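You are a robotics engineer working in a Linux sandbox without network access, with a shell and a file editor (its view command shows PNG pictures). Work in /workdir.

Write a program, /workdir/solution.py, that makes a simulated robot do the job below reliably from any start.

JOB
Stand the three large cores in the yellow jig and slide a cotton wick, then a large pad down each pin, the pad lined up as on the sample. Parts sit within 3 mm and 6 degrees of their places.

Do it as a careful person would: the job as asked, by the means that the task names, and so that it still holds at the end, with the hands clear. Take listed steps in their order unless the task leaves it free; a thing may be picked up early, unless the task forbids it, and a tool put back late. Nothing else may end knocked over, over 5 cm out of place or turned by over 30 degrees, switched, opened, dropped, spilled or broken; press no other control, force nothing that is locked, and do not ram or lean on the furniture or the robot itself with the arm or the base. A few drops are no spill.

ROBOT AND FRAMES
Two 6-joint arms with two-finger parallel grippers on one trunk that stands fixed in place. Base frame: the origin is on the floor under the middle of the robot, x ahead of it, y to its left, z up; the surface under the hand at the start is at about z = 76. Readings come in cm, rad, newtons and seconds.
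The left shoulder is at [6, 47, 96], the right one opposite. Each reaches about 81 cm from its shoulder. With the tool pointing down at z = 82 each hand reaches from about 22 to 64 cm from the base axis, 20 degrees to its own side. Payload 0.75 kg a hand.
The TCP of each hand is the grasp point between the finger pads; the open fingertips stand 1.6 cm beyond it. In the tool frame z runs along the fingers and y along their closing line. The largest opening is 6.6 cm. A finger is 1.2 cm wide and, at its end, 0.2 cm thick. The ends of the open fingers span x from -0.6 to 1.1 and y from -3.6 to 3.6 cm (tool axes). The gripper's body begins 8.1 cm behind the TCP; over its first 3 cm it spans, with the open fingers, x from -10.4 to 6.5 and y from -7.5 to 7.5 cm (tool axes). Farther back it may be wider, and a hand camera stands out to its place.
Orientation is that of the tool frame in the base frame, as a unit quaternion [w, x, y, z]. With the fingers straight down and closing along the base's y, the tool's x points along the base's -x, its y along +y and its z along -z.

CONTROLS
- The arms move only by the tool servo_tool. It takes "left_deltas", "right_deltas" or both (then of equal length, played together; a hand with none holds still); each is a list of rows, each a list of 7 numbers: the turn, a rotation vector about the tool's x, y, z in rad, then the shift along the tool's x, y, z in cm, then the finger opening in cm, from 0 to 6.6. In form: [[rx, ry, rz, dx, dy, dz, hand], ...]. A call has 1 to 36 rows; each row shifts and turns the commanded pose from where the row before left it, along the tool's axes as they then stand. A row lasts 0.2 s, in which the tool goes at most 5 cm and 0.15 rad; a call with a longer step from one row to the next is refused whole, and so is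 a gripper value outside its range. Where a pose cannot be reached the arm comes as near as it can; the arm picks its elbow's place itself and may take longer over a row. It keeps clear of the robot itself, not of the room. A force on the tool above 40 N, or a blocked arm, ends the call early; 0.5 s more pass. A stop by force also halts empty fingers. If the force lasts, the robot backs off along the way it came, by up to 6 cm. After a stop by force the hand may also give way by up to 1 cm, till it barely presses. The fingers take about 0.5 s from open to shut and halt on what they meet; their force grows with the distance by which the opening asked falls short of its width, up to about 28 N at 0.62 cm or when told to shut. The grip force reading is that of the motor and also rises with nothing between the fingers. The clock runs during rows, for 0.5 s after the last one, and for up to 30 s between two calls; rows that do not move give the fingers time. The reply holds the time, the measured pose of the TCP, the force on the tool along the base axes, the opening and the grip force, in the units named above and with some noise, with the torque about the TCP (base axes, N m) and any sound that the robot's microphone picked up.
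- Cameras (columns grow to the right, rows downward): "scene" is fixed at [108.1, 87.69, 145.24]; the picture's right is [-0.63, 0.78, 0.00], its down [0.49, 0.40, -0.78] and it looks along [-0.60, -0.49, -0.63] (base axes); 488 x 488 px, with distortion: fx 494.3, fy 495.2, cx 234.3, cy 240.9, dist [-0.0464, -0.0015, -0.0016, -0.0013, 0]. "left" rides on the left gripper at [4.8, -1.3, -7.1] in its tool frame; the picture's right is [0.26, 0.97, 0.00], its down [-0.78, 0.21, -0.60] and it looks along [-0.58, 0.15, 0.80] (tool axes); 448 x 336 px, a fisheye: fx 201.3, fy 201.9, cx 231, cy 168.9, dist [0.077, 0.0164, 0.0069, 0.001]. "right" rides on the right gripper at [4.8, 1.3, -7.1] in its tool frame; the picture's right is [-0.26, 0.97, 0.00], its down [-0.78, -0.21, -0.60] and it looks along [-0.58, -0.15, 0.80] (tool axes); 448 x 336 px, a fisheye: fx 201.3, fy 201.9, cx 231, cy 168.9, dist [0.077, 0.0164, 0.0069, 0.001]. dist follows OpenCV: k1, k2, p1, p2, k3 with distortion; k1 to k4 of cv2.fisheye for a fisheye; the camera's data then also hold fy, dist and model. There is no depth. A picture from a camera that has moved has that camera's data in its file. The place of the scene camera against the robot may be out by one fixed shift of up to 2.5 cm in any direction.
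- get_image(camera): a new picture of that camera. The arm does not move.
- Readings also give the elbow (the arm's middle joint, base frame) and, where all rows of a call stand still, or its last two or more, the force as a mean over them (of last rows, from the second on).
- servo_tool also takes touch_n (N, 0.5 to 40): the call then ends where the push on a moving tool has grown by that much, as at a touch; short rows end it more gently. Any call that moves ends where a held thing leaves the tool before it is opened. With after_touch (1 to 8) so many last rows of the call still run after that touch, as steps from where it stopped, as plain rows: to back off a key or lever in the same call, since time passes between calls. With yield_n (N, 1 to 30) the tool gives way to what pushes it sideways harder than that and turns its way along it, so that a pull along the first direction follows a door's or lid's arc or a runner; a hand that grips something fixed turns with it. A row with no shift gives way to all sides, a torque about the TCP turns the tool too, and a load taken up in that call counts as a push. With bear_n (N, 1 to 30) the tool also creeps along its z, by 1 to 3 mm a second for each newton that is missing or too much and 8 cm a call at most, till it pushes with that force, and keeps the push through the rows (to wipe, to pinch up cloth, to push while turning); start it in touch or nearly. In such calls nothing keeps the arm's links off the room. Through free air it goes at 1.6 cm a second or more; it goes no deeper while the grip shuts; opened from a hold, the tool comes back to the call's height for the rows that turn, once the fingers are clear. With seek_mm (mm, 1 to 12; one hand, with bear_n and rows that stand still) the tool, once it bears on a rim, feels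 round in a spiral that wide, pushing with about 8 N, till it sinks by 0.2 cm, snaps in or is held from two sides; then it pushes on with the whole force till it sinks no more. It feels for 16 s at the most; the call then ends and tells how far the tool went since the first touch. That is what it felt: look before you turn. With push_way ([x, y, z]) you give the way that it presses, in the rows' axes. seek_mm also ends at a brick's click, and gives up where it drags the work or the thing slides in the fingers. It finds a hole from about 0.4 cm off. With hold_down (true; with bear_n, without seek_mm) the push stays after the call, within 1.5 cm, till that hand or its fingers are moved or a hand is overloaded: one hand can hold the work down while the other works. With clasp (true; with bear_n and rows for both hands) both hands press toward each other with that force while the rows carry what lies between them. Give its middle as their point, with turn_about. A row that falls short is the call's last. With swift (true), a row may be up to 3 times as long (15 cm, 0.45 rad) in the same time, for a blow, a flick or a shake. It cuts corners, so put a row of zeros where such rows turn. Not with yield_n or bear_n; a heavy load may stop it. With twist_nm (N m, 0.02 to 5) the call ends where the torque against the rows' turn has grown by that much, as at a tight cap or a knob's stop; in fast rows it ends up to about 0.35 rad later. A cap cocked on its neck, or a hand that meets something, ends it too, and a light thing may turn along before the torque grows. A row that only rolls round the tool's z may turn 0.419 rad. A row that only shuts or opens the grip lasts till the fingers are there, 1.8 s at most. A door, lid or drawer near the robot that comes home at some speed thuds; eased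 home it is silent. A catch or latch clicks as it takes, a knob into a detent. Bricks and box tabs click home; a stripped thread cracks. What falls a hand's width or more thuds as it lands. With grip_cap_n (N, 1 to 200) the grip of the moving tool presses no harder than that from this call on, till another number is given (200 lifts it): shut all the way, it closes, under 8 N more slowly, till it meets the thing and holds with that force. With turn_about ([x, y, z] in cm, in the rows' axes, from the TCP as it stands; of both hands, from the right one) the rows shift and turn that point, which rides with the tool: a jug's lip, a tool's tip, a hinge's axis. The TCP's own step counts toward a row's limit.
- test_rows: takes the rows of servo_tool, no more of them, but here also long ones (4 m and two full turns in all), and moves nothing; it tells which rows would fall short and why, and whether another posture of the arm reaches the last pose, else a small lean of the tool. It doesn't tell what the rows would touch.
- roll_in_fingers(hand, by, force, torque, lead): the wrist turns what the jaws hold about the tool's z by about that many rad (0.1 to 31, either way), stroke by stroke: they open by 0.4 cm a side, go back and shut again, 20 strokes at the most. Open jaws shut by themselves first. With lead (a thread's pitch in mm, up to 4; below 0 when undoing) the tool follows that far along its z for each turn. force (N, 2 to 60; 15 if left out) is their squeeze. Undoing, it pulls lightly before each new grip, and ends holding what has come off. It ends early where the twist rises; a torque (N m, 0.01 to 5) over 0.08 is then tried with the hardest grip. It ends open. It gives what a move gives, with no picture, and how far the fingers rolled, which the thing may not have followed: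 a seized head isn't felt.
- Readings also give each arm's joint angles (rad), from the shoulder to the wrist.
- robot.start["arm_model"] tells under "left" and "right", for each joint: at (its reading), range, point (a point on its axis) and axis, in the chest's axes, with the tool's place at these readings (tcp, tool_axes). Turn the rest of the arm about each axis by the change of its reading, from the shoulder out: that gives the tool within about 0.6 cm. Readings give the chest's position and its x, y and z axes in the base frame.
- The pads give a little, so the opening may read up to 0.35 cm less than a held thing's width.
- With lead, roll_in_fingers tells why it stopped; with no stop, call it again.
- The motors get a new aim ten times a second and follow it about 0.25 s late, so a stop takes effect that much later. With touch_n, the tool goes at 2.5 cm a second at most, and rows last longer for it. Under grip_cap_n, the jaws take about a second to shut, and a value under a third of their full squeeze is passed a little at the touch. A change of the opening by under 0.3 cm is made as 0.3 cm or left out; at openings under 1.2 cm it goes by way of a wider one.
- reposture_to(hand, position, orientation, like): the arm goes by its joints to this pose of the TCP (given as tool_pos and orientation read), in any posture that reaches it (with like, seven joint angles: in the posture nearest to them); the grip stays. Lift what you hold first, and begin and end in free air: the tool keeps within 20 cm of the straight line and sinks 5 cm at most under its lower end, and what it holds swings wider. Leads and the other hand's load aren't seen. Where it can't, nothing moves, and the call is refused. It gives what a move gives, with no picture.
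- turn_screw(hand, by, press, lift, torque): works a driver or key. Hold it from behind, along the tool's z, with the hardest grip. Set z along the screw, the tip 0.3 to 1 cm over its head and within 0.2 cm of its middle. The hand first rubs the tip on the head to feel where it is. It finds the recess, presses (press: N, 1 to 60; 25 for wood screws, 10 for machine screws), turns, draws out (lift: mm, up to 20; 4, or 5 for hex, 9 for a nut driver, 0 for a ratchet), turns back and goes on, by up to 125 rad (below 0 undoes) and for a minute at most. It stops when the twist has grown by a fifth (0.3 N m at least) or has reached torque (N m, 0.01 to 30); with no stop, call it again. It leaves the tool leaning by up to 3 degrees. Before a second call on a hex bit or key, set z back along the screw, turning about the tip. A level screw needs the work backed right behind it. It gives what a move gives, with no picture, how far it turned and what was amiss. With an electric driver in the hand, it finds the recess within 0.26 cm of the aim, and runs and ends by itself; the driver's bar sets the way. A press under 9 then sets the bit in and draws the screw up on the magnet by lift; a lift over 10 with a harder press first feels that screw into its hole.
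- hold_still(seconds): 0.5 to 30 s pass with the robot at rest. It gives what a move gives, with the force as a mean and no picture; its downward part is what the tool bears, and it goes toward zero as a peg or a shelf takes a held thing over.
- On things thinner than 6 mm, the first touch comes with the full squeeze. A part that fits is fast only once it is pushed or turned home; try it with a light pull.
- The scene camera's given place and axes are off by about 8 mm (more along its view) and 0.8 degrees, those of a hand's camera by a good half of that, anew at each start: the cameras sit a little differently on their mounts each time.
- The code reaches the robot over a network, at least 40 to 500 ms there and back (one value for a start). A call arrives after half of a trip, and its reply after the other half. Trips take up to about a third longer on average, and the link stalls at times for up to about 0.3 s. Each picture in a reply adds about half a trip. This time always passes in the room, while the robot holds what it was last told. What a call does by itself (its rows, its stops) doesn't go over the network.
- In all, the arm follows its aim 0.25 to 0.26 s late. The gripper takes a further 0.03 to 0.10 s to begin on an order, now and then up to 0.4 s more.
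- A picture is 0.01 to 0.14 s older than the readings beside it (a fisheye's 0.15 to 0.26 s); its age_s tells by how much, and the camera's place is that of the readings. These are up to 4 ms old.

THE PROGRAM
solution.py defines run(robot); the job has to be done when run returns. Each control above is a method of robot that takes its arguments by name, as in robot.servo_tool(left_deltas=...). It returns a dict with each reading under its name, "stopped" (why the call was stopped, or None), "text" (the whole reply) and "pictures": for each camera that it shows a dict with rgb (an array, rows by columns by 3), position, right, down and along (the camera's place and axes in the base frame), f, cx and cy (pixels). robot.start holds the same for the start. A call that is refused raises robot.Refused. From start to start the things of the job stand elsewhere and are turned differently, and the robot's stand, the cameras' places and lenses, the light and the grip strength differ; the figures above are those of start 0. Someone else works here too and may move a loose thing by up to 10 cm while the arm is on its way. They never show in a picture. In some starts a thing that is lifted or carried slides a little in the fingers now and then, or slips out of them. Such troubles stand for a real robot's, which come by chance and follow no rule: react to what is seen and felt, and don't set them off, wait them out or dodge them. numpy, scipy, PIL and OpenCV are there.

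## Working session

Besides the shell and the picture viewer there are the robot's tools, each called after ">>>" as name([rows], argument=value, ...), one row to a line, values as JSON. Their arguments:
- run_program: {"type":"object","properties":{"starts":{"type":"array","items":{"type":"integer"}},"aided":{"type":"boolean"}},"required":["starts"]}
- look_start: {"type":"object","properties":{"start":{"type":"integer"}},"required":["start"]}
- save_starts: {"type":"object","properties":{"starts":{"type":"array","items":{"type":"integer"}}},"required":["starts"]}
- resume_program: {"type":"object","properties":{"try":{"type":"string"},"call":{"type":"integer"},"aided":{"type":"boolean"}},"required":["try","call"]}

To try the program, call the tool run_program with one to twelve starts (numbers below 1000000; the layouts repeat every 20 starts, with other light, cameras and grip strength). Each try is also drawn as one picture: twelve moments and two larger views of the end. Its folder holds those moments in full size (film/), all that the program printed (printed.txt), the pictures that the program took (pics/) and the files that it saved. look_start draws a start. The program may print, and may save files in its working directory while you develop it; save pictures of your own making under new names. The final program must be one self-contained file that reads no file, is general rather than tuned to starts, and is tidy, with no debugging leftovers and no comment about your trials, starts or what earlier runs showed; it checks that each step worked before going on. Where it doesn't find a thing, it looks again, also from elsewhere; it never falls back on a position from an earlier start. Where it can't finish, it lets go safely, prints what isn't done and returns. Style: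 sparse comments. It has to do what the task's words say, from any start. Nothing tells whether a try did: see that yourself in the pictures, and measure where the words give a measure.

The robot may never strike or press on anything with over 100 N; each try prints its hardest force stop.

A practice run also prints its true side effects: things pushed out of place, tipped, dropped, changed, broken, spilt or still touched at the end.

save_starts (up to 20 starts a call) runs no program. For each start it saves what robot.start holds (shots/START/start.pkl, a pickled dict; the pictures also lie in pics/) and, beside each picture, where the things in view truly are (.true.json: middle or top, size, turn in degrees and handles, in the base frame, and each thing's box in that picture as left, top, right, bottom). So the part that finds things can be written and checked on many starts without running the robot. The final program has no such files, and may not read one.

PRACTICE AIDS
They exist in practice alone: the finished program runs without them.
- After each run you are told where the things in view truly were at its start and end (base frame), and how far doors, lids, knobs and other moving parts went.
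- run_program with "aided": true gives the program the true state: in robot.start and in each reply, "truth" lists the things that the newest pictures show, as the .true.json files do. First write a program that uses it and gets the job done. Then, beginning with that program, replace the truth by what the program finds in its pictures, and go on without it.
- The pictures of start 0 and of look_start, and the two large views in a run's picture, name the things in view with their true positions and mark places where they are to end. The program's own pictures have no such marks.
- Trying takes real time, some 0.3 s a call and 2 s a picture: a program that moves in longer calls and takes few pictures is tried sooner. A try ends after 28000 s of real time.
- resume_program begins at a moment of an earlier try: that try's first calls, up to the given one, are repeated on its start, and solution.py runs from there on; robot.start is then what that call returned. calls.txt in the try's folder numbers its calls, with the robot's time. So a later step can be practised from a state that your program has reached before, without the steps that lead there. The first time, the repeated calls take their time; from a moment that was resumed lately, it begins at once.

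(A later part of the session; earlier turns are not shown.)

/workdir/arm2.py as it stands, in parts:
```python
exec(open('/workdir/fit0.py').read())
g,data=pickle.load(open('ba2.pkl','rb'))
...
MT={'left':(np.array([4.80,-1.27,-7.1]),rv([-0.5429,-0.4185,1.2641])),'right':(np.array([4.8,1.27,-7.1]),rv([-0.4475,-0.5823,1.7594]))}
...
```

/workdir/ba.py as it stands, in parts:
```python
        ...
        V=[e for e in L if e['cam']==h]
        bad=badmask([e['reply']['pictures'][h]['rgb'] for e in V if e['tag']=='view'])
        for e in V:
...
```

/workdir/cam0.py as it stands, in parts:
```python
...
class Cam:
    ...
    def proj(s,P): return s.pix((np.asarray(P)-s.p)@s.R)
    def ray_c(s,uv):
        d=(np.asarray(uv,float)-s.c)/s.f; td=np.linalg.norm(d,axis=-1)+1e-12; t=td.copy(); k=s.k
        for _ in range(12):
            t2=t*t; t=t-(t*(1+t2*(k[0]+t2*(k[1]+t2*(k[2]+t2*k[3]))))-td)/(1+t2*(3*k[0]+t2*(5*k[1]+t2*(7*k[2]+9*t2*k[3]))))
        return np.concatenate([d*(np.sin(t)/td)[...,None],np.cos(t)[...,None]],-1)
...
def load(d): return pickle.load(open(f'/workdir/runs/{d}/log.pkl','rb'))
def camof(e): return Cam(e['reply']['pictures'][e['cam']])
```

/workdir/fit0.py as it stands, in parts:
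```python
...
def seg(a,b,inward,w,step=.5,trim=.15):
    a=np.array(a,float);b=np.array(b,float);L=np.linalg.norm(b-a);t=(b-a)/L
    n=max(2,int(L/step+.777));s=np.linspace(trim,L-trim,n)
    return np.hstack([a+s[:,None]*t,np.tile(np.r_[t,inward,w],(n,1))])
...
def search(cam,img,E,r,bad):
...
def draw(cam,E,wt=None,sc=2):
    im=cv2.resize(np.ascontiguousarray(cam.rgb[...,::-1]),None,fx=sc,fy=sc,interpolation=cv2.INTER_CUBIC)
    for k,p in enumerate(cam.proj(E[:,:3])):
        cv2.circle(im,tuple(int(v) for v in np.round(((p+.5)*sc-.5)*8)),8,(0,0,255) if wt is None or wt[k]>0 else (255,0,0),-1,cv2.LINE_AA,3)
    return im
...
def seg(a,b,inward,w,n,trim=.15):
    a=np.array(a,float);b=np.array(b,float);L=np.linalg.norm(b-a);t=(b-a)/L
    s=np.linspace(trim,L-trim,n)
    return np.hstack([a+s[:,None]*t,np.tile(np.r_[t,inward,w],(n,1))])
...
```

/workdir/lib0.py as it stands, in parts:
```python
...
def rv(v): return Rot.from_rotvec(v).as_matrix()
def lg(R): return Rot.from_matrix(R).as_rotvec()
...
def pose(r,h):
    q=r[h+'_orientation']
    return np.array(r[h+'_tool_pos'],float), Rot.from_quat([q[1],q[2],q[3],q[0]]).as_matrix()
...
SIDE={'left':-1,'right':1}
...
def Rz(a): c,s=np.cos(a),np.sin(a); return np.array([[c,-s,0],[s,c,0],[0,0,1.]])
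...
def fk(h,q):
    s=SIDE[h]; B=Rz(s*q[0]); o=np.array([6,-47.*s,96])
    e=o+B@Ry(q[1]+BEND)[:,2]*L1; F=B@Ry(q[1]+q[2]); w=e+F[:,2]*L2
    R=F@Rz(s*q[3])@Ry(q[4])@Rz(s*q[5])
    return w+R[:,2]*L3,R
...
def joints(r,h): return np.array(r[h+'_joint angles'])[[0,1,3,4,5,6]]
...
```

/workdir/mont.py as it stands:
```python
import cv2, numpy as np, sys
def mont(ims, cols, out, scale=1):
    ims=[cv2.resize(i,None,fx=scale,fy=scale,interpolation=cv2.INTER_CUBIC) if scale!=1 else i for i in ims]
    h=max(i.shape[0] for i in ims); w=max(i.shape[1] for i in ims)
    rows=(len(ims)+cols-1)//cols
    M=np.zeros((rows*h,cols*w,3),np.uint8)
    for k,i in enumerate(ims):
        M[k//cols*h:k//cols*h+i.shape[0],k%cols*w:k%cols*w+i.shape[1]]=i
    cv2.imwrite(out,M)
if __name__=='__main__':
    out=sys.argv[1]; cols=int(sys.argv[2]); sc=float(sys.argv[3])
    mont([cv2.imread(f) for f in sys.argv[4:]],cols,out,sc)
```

```bash
cd /workdir; export OMP_NUM_THREADS=1; python3 - <<'E'
exec(open('/workdir/fit0.py').read())
L=load('003_start3')
ims=[]
for k in (4,6,8,9,10):
    im=L[k]['reply']['pictures']['right']['rgb'][...,::-1]
    im=(255*(im/255.)**.55).astype(np.uint8)
    im=cv2.resize(im[80:336,120:400],None,fx=2.3,fy=2.3,interpolation=cv2.INTER_CUBIC)
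    for x in range(120,400,20): cv2.putText(im,str(x),(int((x-120)*2.3),10),0,.35,(0,0,255)); cv2.line(im,(int((x-119.5)*2.3),0),(int((x-119.5)*2.3),20),(0,0,255))
    for y in range(80,336,20): cv2.putText(im,str(y),(0,int((y-80)*2.3)),0,.35,(0,0,255));cv2.line(im,(0,int((y-79.5)*2.3)),(30,int((y-79.5)*2.3)),(0,0,255))
    ims.append(im); print(L[k]['read']['right_gripper_width'])
mont(ims,3,'v/a.png')
E
```

```text
6.6
3.99
2.01
0.99
0.0
```

View /workdir/v/a.png

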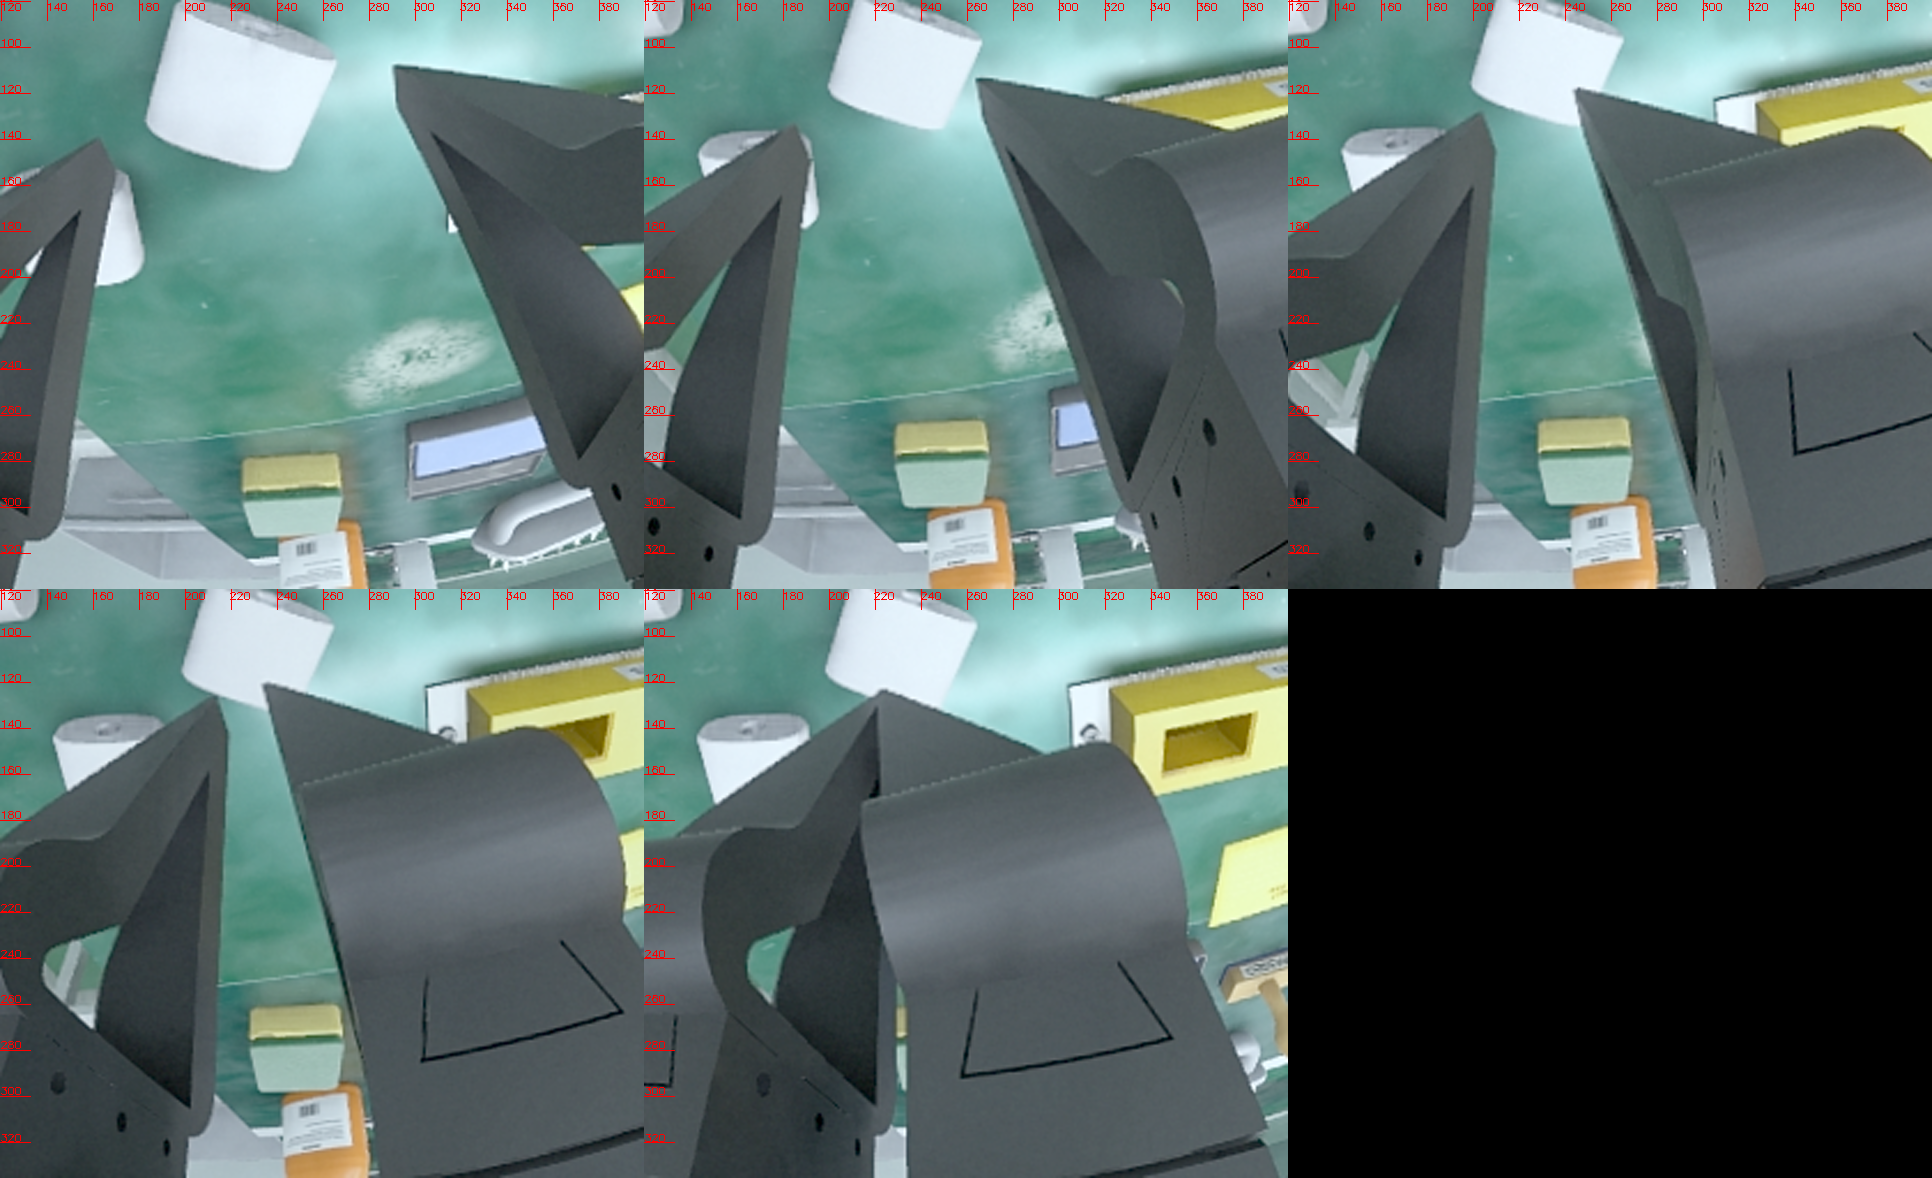

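```bash
cd /workdir; export OMP_NUM_THREADS=1; cat > fing.py <<'E'
exec(open('/workdir/arm2.py').read().split("for run in")[0])
L=load('003_start3'); h='right'
c=camof(L[4]); p,R=pose(L[4]['read'],h)
print(R.T@(c.p-p))
cp=np.array([4.80,1.27,-7.1]); cR=MT[h][1]
Ms=np.array([np.r_[pose(e['read'],h)[1].T@(camof(e).p-pose(e['read'],h)[0])] for e in L[:11]]); cp=np.median(Ms,0)+[-.11,.15,-.37]; print(cp)
cR=rv(np.radians([.1,-.4,0]))@cR
def hit(uv,y):
    d=cR@c.ray_c(uv); return cp+d*(y-cp[1])/d[1]
for w,pts in((6.6,[(162,139.5),(169.5,157),(147,300),(291,107.5),(291.5,124),(362,282)]),(3.99,[(184.5,134),(191.5,150),(174,305),(264,113),(266,130),(330,295)]),(2.01,[(203,128.5),(209.5,144),(199,305)])):
    print(w,[hit(u,w/2*(1 if k>2 else -1)).round(2).tolist() for k,u in enumerate(pts)])
NEG=-np.array([.3,.5,.2])
def model(g,w,s):
    xn,xf,zt,af,an,bn,tn,y0=g[:8]; y=s*(w/2+y0)
    return np.vstack([seg([xf,y,zt],[xf+af*4.5,y,zt-4.5],[1,0,0],NEG,20,.25),seg([xf,y,zt],[xn,y,zt],[0,0,-1],NEG,5,.25)]+([seg([xn,y+s*tn,zt],[xn+an*3,y+s*(tn+bn*3),zt-3],[-1,0,0],NEG,14,.25)]))
g=np.array([1.0,-.1,1.55,-.15,.1,.3,.15,0,0,0,0,0,0,0.])
def cam_of(e,g):
    k=camof(e); k.p=cp+g[8:11]; k.R=rv(g[11:14])@cR; return k
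nobad=np.zeros((336,448),bool)
for it in range(10):
    obs=[]
    for e in L[0:9]:
        w=e['read']['right_gripper_width']
        for s in(-1,1):
            k=cam_of(e,g); E=model(g,w,s); T,n,wt=search(k,np.sqrt(k.rgb.astype(np.float32)*255),E,10 if it<4 else 3,nobad)
            if w<3.5 and s>0: wt[20:25]=0
            obs.append((e,w,s,T,n,wt))
    f=lambda g:np.r_[np.concatenate([((cam_of(e,g).proj(model(g,w,s)[:,:3])-T)*n).sum(1)*wt for e,w,s,T,n,wt in obs]),g[8:11]*[300,3,300],g[11:14]*[100,3000,100],g[7]*10]
    sol=least_squares(f,g,loss='cauchy',f_scale=2 if it<4 else .4); g=sol.x
print(g,np.median(abs(sol.fun)))
mont([draw(cam_of(e,g),np.vstack([model(g,e['read']['right_gripper_width'],s) for s in(-1,1)]))[150:,150:] for e in (L[2],L[6],L[8])],3,'v/a.png')
E
python3 fing.py
```

```text
[ 4.742  1.294 -7.131]
[ 4.642  1.43  -7.566]
6.6 [[0.85, -3.3, 1.44], [-0.2, -3.3, 1.31], [-1.66, -3.3, -5.52], [0.99, 3.3, 1.14], [-0.03, 3.3, 1.48], [-0.53, 3.3, -6.05]]
3.99 [[0.84, -2.0, 1.37], [-0.15, -2.0, 1.39], [-1.34, -2.0, -5.77], [1.19, 2.0, 0.69], [-0.11, 2.0, 1.59], [1.79, 2.0, -6.8]]
2.01 [[0.85, -1.01, 1.42], [-0.15, -1.01, 1.56], [-1.01, -1.01, -5.88]]
[ 0.65  -0.45   2.027 -0.165  0.235  0.325 -0.088  0.159 -0.    -0.374 -0.    -0.033 -0.    -0.015] 0.13661049678441461
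```

View /workdir/v/a.png

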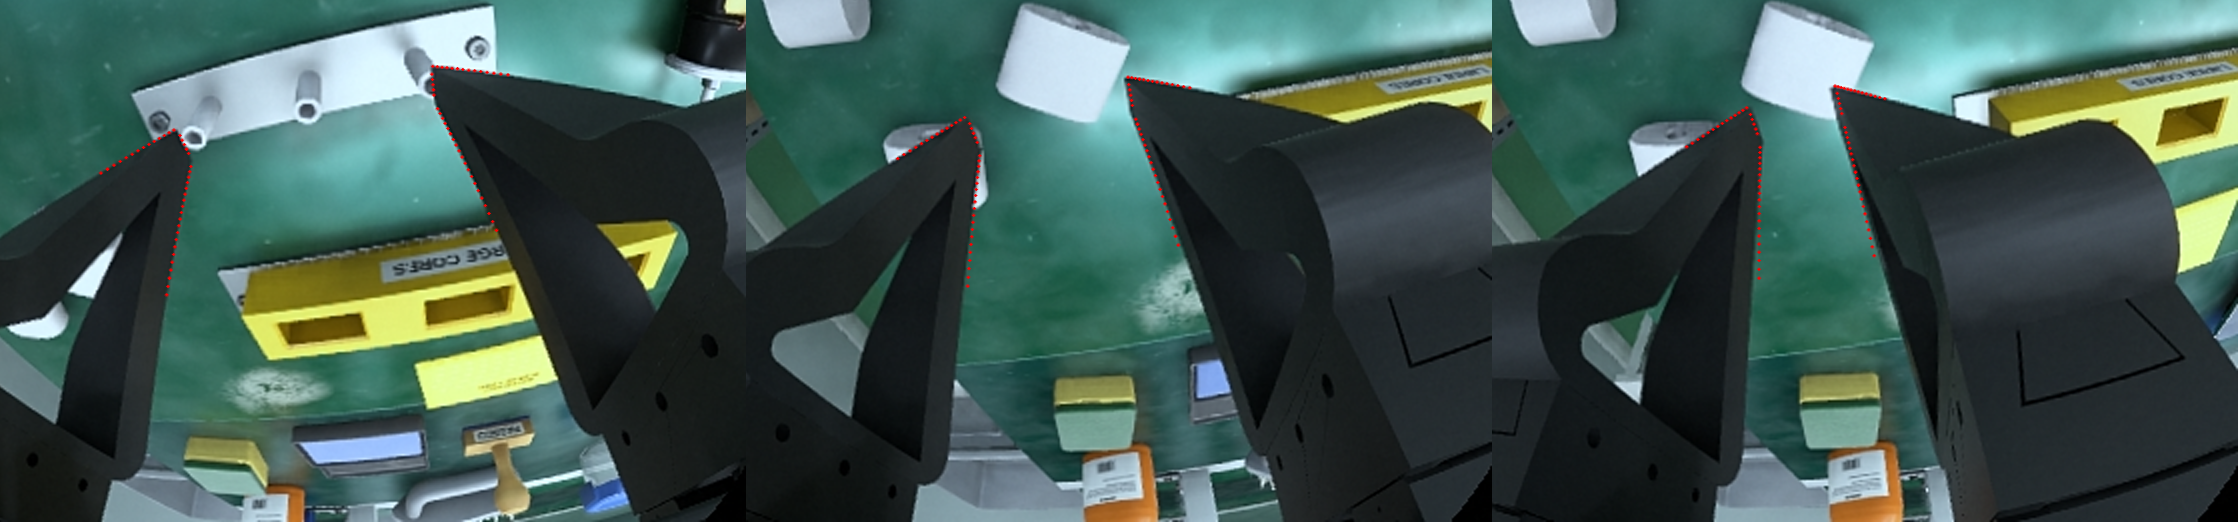

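```bash
cd /workdir; export OMP_NUM_THREADS=1; python3 - <<'E'
s=open('fing.py').read()
s=s.replace("[xf+af*4.5,y,zt-4.5]","[xf+af*4.5,y+s*g[14]*4.5,zt-4.5]").replace("g=np.array([1.0,-.1,1.55,-.15,.1,.3,.15,0,0,0,0,0,0,0.])","g=np.array([.85,-.17,1.45,-.15,.2,.3,.0,0,0,0,0,0,0,0.,.02])").replace("[100,3000,100]","[300,3000,300]")
s=s.replace("print(g,np","print(g.round(3).tolist(),np")
open('fing.py','w').write(s)
E
python3 fing.py | tail -1
```

```text
[0.807, -0.175, 1.474, -0.363, 0.203, 0.434, 0.187, -0.005, -0.0, -0.025, 0.0, 0.001, -0.0, -0.002, 0.101] 0.0828914547496
```

```bash
cd /workdir; export OMP_NUM_THREADS=1; cat > fkfit.py <<'E'
exec(open('/workdir/fit0.py').read())
for run in ('004_start3','004_start6'):
  L=load(run)
  for h in SIDE:
    V=[e for e in L if e['cam']==h and e['tag']=='view']
    def f(x):
        global L1,L2,L3,BEND
        L1,L2,L3,BEND=x[:4]
        out=[]
        for e in V:
            p,R=fk(h,joints(e['read'],h)+x[7:13]); P,Q=pose(e['read'],h); out.append(np.r_[p+x[4:7]-P,lg(R@Q.T)*20])
        return np.r_[np.concatenate(out),x[4:7]*.3,x[7:13]*10]
    x0=np.r_[30.594,30,20,.1974,np.zeros(9)]; r0=f(x0)[:-9].reshape(-1,6)
    s=least_squares(f,x0); print(run,h,s.x.round(4),s.fun[:-9].reshape(-1,6).std(0),r0.mean(0),r0.std(0))
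    M=np.array([np.r_[fk(h,joints(e['read'],h))[1].T@(camof(e).p-pose(e['read'],h)[0]),lg(fk(h,joints(e['read'],h))[1].T@camof(e).R)] for e in V]); print('  cam',M.mean(0).round(4).tolist(),M.std(0))
for st in (0,1,2,3,6):
    s=pickle.load(open(f'shots/{st}/start.pkl','rb'))
    for h in SIDE:
        p,R=pose(s,h); c=Cam(s['pictures'][h]); print(st,h,R.T@(c.p-p),lg(R.T@c.R),c.f,c.c,c.k)
E
python3 fkfit.py
```

```text
004_start3 left [30.62  29.995 19.96   0.196 -0.013  0.018 -0.05  -0.    -0.    -0.     0.     0.     0.001] [0.036 0.03  0.049 0.031 0.029 0.027] [ 0.022 -0.031 -0.038  0.009  0.002 -0.018] [0.039 0.03  0.049 0.03  0.029 0.027]
  cam [4.8132, -1.2654, -7.0887, -0.5433, -0.419, 1.2638] [0.018 0.019 0.013 0.002 0.002 0.001]
004_start3 right [30.572 29.979 19.958  0.196  0.035  0.011 -0.046  0.    -0.    -0.    -0.     0.001  0.001] [0.028 0.026 0.04  0.016 0.025 0.02 ] [ 0.029  0.037 -0.034 -0.006  0.004  0.014] [0.03  0.026 0.04  0.017 0.028 0.021]
  cam [4.7408, 1.269, -7.1668, -0.4473, -0.5828, 1.7612] [0.049 0.046 0.026 0.002 0.001 0.001]
004_start6 left [30.551 30.037 19.98   0.196 -0.023  0.001  0.033 -0.    -0.    -0.    -0.    -0.     0.001] [0.031 0.026 0.033 0.025 0.023 0.028] [ 0.022 -0.028 -0.061  0.009  0.01  -0.016] [0.03  0.027 0.038 0.026 0.024 0.028]
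  cam [4.8025, -1.288, -7.074, -0.5448, -0.419, 1.2624] [0.017 0.017 0.014 0.001 0.001 0.001]
004_start6 right [30.605 29.976 19.967  0.197 -0.005 -0.023  0.001  0.     0.     0.    -0.001 -0.     0.001] [0.032 0.024 0.033 0.025 0.026 0.026] [ 0.025  0.031 -0.044 -0.005  0.006  0.007] [0.035 0.022 0.034 0.024 0.026 0.029]
  cam [4.8025, 1.2687, -7.1918, -0.449, -0.583, 1.759] [0.034 0.023 0.016 0.001 0.001 0.001]
0 left [ 4.802 -1.24  -7.1  ] [-0.542 -0.418  1.264] [201.3 201.9] [231.  168.9] [0.077 0.016 0.007 0.001]
0 right [ 4.723  1.202 -7.247] [-0.445 -0.583  1.76 ] [201.3 201.9] [231.  168.9] [0.077 0.016 0.007 0.001]
1 left [ 4.826 -1.254 -7.088] [-0.545 -0.419  1.265] [201.3 201.9] [231.  168.9] [0.077 0.016 0.007 0.001]
1 right [ 4.842  1.353 -7.198] [-0.449 -0.583  1.759] [201.3 201.9] [231.  168.9] [0.077 0.016 0.007 0.001]
2 left [ 4.789 -1.295 -7.073] [-0.546 -0.42   1.264] [201.3 201.9] [231.  168.9] [0.077 0.016 0.007 0.001]
2 right [ 4.853  1.237 -7.245] [-0.45  -0.582  1.76 ] [201.3 201.9] [231.  168.9] [0.077 0.016 0.007 0.001]
3 left [ 4.826 -1.254 -7.118] [-0.543 -0.418  1.266] [201.3 201.9] [231.  168.9] [0.077 0.016 0.007 0.001]
3 right [ 4.748  1.292 -7.208] [-0.445 -0.581  1.762] [201.3 201.9] [231.  168.9] [0.077 0.016 0.007 0.001]
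6 left [ 4.806 -1.3   -7.081] [-0.543 -0.418  1.263] [201.3 201.9] [231.  168.9] [0.077 0.016 0.007 0.001]
6 right [ 4.844  1.262 -7.197] [-0.447 -0.583  1.76 ] [201.3 201.9] [231.  168.9] [0.077 0.016 0.007 0.001]
```

```bash
cd /workdir; export OMP_NUM_THREADS=1; cat > dims.py <<'E'
exec(open('/workdir/fit0.py').read())
g,data=pickle.load(open('ba2.pkl','rb'))
def frame(yaw,tilt):
    x=Rz(np.radians(yaw))[:,0]; z0=np.cross(x,[0,0,1]); z=z0*np.sin(np.radians(tilt))+np.array([0,0,1])*np.cos(np.radians(tilt)); return np.stack([x,np.cross(z,x),z],1)
def rect(c,p,R,a,b,off=0,res=.02):
    U,V=np.meshgrid(np.arange(-3,3,res),np.arange(5.5,-5.5,-res))
    P=p+U[...,None]*R[:,a]+V[...,None]*R[:,b]+off*R[:,3-a-b]
    uv=c.proj(P).astype(np.float32); im=cv2.remap(c.rgb,uv[...,0],uv[...,1],cv2.INTER_CUBIC)[...,::-1]; im=(255*(im/255.)**.7).astype(np.uint8)
    for v in range(-5,6): cv2.line(im,(0,int((5.5-v)/res)),(300,int((5.5-v)/res)),(0,0,200),1); cv2.putText(im,str(v),(0,int((5.5-v)/res)),0,.4,(0,255,255))
    for u in range(-2,3): cv2.line(im,(int((u+3)/res),0),(int((u+3)/res),600),(0,0,200),1)
    return im
out=[];cand=[]
for d in data:
    if d['e']['tag']!='view': continue
    for t in d['e']['reply']['truth']:
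        if t['name']=='large core':
            p=np.array(t['centre']);R=frame(t['yaw'],t['tilt']); e=(d['c'].p-p)@R; u=d['c'].proj(p+np.array([[0,0,4.6],[2,0,-4.6],[-2,0,-4.6]])@R.T).round().astype(int)
            if np.all((u>10)&(u<[440,326])) and not d['bad'][u[:,1],u[:,0]].any(): cand.append((e,d,p,R))
top=sorted(cand,key=lambda k:abs(k[0][0])+abs(k[0][2])+.5*k[0][1])[:3]
side=sorted(cand,key=lambda k:k[0][1]/(abs(k[0][0])+.1)+.03*np.linalg.norm(k[0]))[:2]
for e,d,p,R in top: print(e); out.append(rect(d['c'],p,R,0,2))
e,d,p,R=top[0]; out.append(rect(d['c'],p,R,0,2,.8))
for e,d,p,R in side: print(e); out.append(rect(d['c'],p,R,1,2))
sp=np.array([.5,18,6.]); 
cs=[d for d in data if d['e']['tag']=='view' and d['h']=='left' and not d['bad'][tuple(np.clip(d['c'].proj(d['O']+sp).astype(int),0,[447,335])[::-1])]]
cs=sorted(cs,key=lambda d:abs((d['c'].p-d['O']-sp)[2])+.6*abs((d['c'].p-d['O']-sp)[1]))[:6]
for d in cs: print(d['c'].p-d['O']-sp); out.append(rect(d['c'],d['O']+sp,np.eye(3),1,2))
mont(out,6,'v/a.png')
E
python3 dims.py
```

```text
[-12.432  20.028  -0.112]
[ -8.572   8.496 -12.7  ]
[-2.65  22.897 11.624]
[-23.178   8.661   4.397]
[-16.98    9.173  -6.909]
[-12.773  -8.273   7.836]
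[-17.379 -12.595   5.53 ]
[-17.081 -13.086   6.234]
[-23.949 -15.01    6.731]
[-19.269  -9.041  10.408]
[-21.362 -11.81    8.878]
```

View /workdir/v/a.png

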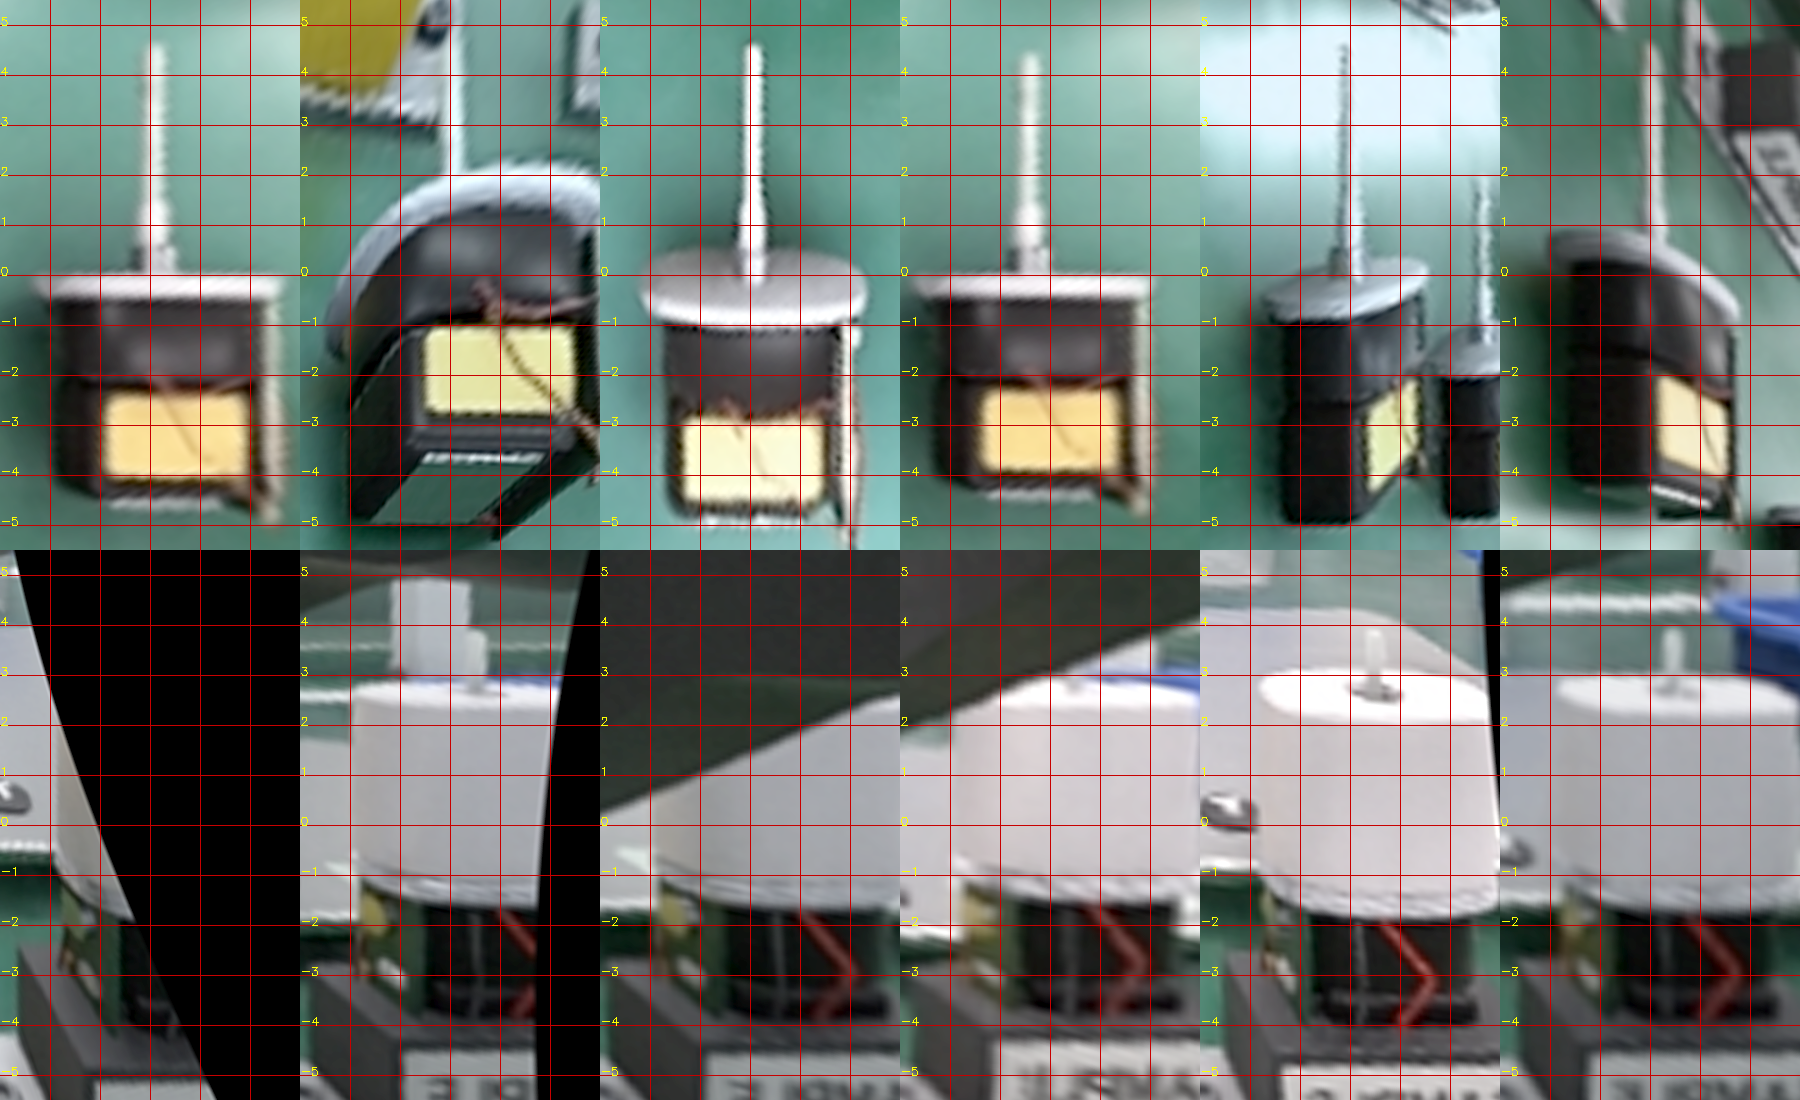

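```bash
cd /workdir && ls && cat lib0.py && cat cam0.py
```

```text
arm1.py
arm2.py
arm3.py
ba.pkl
ba.py
ba2.pkl
ba2.py
cam0.py
dims.py
exp1.py
exp2.py
fing.py
fit0.py
fkfit.py
lib0.py
mont.py
pics
runs
shots
solution.py
start0
v
import numpy as np, pickle, time, cv2
from scipy.spatial.transform import Rotation as Rot
np.set_printoptions(precision=3, suppress=True, linewidth=160)
DOWN=np.array([[-1.,0,0],[0,1,0],[0,0,-1]])
def rv(v): return Rot.from_rotvec(v).as_matrix()
def lg(R): return Rot.from_matrix(R).as_rotvec()
def ori(yaw=0,pitch=0,roll=0):
    return rv([0,0,np.radians(yaw)])@rv([0,-np.radians(pitch),0])@DOWN@rv([0,0,np.radians(roll)])
def pose(r,h):
    q=r[h+'_orientation']
    return np.array(r[h+'_tool_pos'],float), Rot.from_quat([q[1],q[2],q[3],q[0]]).as_matrix()
class Bot:
    def __init__(s,robot):
        s.r=robot; s.last=robot.start; s.cmd={h:pose(robot.start,h) for h in('left','right')}; s.w={'left':6.6,'right':6.6}; s.log=[]; s.n=0
    def rows(s,h,p,R,step=3.,rs=.12,w=None,still=0):
        p0,R0=s.cmd[h]
        if w is not None: s.w[h]=w
        d=lg(R0.T@R); n=max(1,int(np.ceil(max(np.linalg.norm(p-p0)/step,np.linalg.norm(d)/rs))))
        out=[]
        for i in range(n):
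            Ri=R0@rv(d*i/n)
            out.append([*map(float,d/n),*map(float,Ri.T@(p-p0)/n),s.w[h]])
        return out+[[0,0,0,0,0,0,s.w[h]]]*still
    def go(s,h,p,R=None,step=3.,rs=.12,w=None,still=0,**k):
        p=np.array(p,float); R=s.cmd[h][1] if R is None else R
        rows=s.rows(h,p,R,step,rs,w,still)
        for i in range(0,len(rows),36):
            s.last=s.r.servo_tool(**{h+'_deltas':rows[i:i+36]},**k)
        s.cmd[h]=(p,R)
        pm,Rm=pose(s.last,h)
        print(h,'t',s.last['time_s'],'cmd',p,'err',pm-p,np.degrees(lg(Rm@R.T)),'F',s.last[h+'_force'],'w',s.last[h+'_gripper_width'],s.last[h+'_finger_force'],'J',s.last[h+'_joint angles'],s.last['stopped'],list(s.last['pictures']))
        return s.last
    def pic(s,c,tag=''):
        r=s.r.get_image(camera=c)
        s.log.append(dict(tag=tag,cam=c,reply=r,read={k:v for k,v in s.last.items() if k!='pictures'}))
        return r
    def save(s): pickle.dump(s.log,open('log.pkl','wb'))
SIDE={'left':-1,'right':1}
L1,L2,L3,BEND=30.594,30.0,20.0,0.1974
LO=np.array([-3.05,-1.81,0.035,-3.05,-1.83,-3.05]); HI=np.array([3.05,1.22,3.1,3.05,2.199,3.05])
def Rz(a): c,s=np.cos(a),np.sin(a); return np.array([[c,-s,0],[s,c,0],[0,0,1.]])
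def Ry(a): c,s=np.cos(a),np.sin(a); return np.array([[c,0,s],[0,1.,0],[-s,0,c]])
def fk(h,q):
    s=SIDE[h]; B=Rz(s*q[0]); o=np.array([6,-47.*s,96])
    e=o+B@Ry(q[1]+BEND)[:,2]*L1; F=B@Ry(q[1]+q[2]); w=e+F[:,2]*L2
    R=F@Rz(s*q[3])@Ry(q[4])@Rz(s*q[5])
    return w+R[:,2]*L3,R
def ik(h,p,R):
    s=SIDE[h]; w=p-R[:,2]*L3-[6,-47.*s,96]
    az=np.arctan2(w[1],w[0]); r=np.hypot(w[0],w[1]); d=np.hypot(r,w[2])
    c=(d*d-L1*L1-L2*L2)/(2*L1*L2)
    if abs(c)>1: return None
    b=np.arccos(c); u=np.arctan2(r,w[2])-np.arctan2(L2*np.sin(b),L1+L2*c)
    M=(Rz(az)@Ry(u+b)).T@R
    q=np.array([s*az,u-BEND,b+BEND,s*np.arctan2(M[1,2],M[0,2]),np.arccos(np.clip(M[2,2],-1,1)),s*np.arctan2(M[2,1],-M[2,0])])
    return q if np.all(q>LO+.05) and np.all(q<HI-.05) and b>.25 and q[4]>.25 else None
def joints(r,h): return np.array(r[h+'_joint angles'])[[0,1,3,4,5,6]]
def jgo(b,h,p,R,w=None,still=2):
    q0=ik(h,*b.cmd[h]); q1=ik(h,np.array(p,float),R)
    if w is not None: b.w[h]=w
    n=max(2,int(np.abs(q1-q0).max()/0.1)+1,int(np.linalg.norm(p-b.cmd[h][0])/2.5)+1, int(np.linalg.norm(lg(R.T@b.cmd[h][1]))/.09)+1)
    rows=[];P=b.cmd[h]
    for i in range(1,n+1):
        Q=fk(h,q0+(q1-q0)*i/n)
        m=int(max(np.linalg.norm(lg(P[1].T@Q[1]))/.14,np.linalg.norm(Q[0]-P[0])/4.5))+1
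        for j in range(m):
            d=lg(P[1].T@Q[1]); Rj=P[1]@rv(d*j/m)
            rows.append([*map(float,d/m),*map(float,Rj.T@(Q[0]-P[0])/m),b.w[h]])
        P=Q
    rows+=[[0,0,0,0,0,0,b.w[h]]]*still
    for i in range(0,len(rows),36): b.last=b.r.servo_tool(**{h+'_deltas':rows[i:i+36]})
    b.cmd[h]=P
    print(h,b.last['time_s'],'dq',joints(b.last,h)-q1,b.last['stopped'])
exec(open('/workdir/lib0.py').read())
from mont import mont
class Cam:
    def __init__(s,p):
        s.p=np.array(p['position'],float); R=np.stack([p['right'],p['down'],p['along']],1); u,_,v=np.linalg.svd(R); s.R=u@v
        s.f=np.array([p['f'],p['fy']]); s.c=np.array([p['cx'],p['cy']]); s.k=p['dist']; s.fish=p['model']=='fisheye'; s.rgb=p['rgb']
    def pix(s,C):
        k=s.k
        if s.fish:
            r=np.hypot(C[...,0],C[...,1])+1e-12; t=np.arctan2(r,C[...,2]); t2=t*t
            return C[...,:2]*(t*(1+t2*(k[0]+t2*(k[1]+t2*(k[2]+t2*k[3]))))/r)[...,None]*s.f+s.c
        x=C[...,0]/C[...,2];y=C[...,1]/C[...,2];r2=x*x+y*y;g=1+r2*(k[0]+r2*k[1])
        return np.stack([x*g+2*k[2]*x*y+k[3]*(r2+2*x*x),y*g+k[2]*(r2+2*y*y)+2*k[3]*x*y],-1)*s.f+s.c
    def proj(s,P): return s.pix((np.asarray(P)-s.p)@s.R)
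    def ray_c(s,uv):
        d=(np.asarray(uv,float)-s.c)/s.f; td=np.linalg.norm(d,axis=-1)+1e-12; t=td.copy(); k=s.k
        for _ in range(12):
            t2=t*t; t=t-(t*(1+t2*(k[0]+t2*(k[1]+t2*(k[2]+t2*k[3]))))-td)/(1+t2*(3*k[0]+t2*(5*k[1]+t2*(7*k[2]+9*t2*k[3]))))
        return np.concatenate([d*(np.sin(t)/td)[...,None],np.cos(t)[...,None]],-1)
    def plan(s,x0,x1,y0,y1,z,res=.05):
        X,Y=np.meshgrid(np.arange(x1,x0,-res),np.arange(y1,y0,-res),indexing='ij')
        uv=s.proj(np.stack([X,Y,np.full_like(X,z)],-1)).astype(np.float32)
        return cv2.remap(s.rgb,uv[...,0],uv[...,1],cv2.INTER_CUBIC)
def load(d): return pickle.load(open(f'/workdir/runs/{d}/log.pkl','rb'))
def camof(e): return Cam(e['reply']['pictures'][e['cam']])
```

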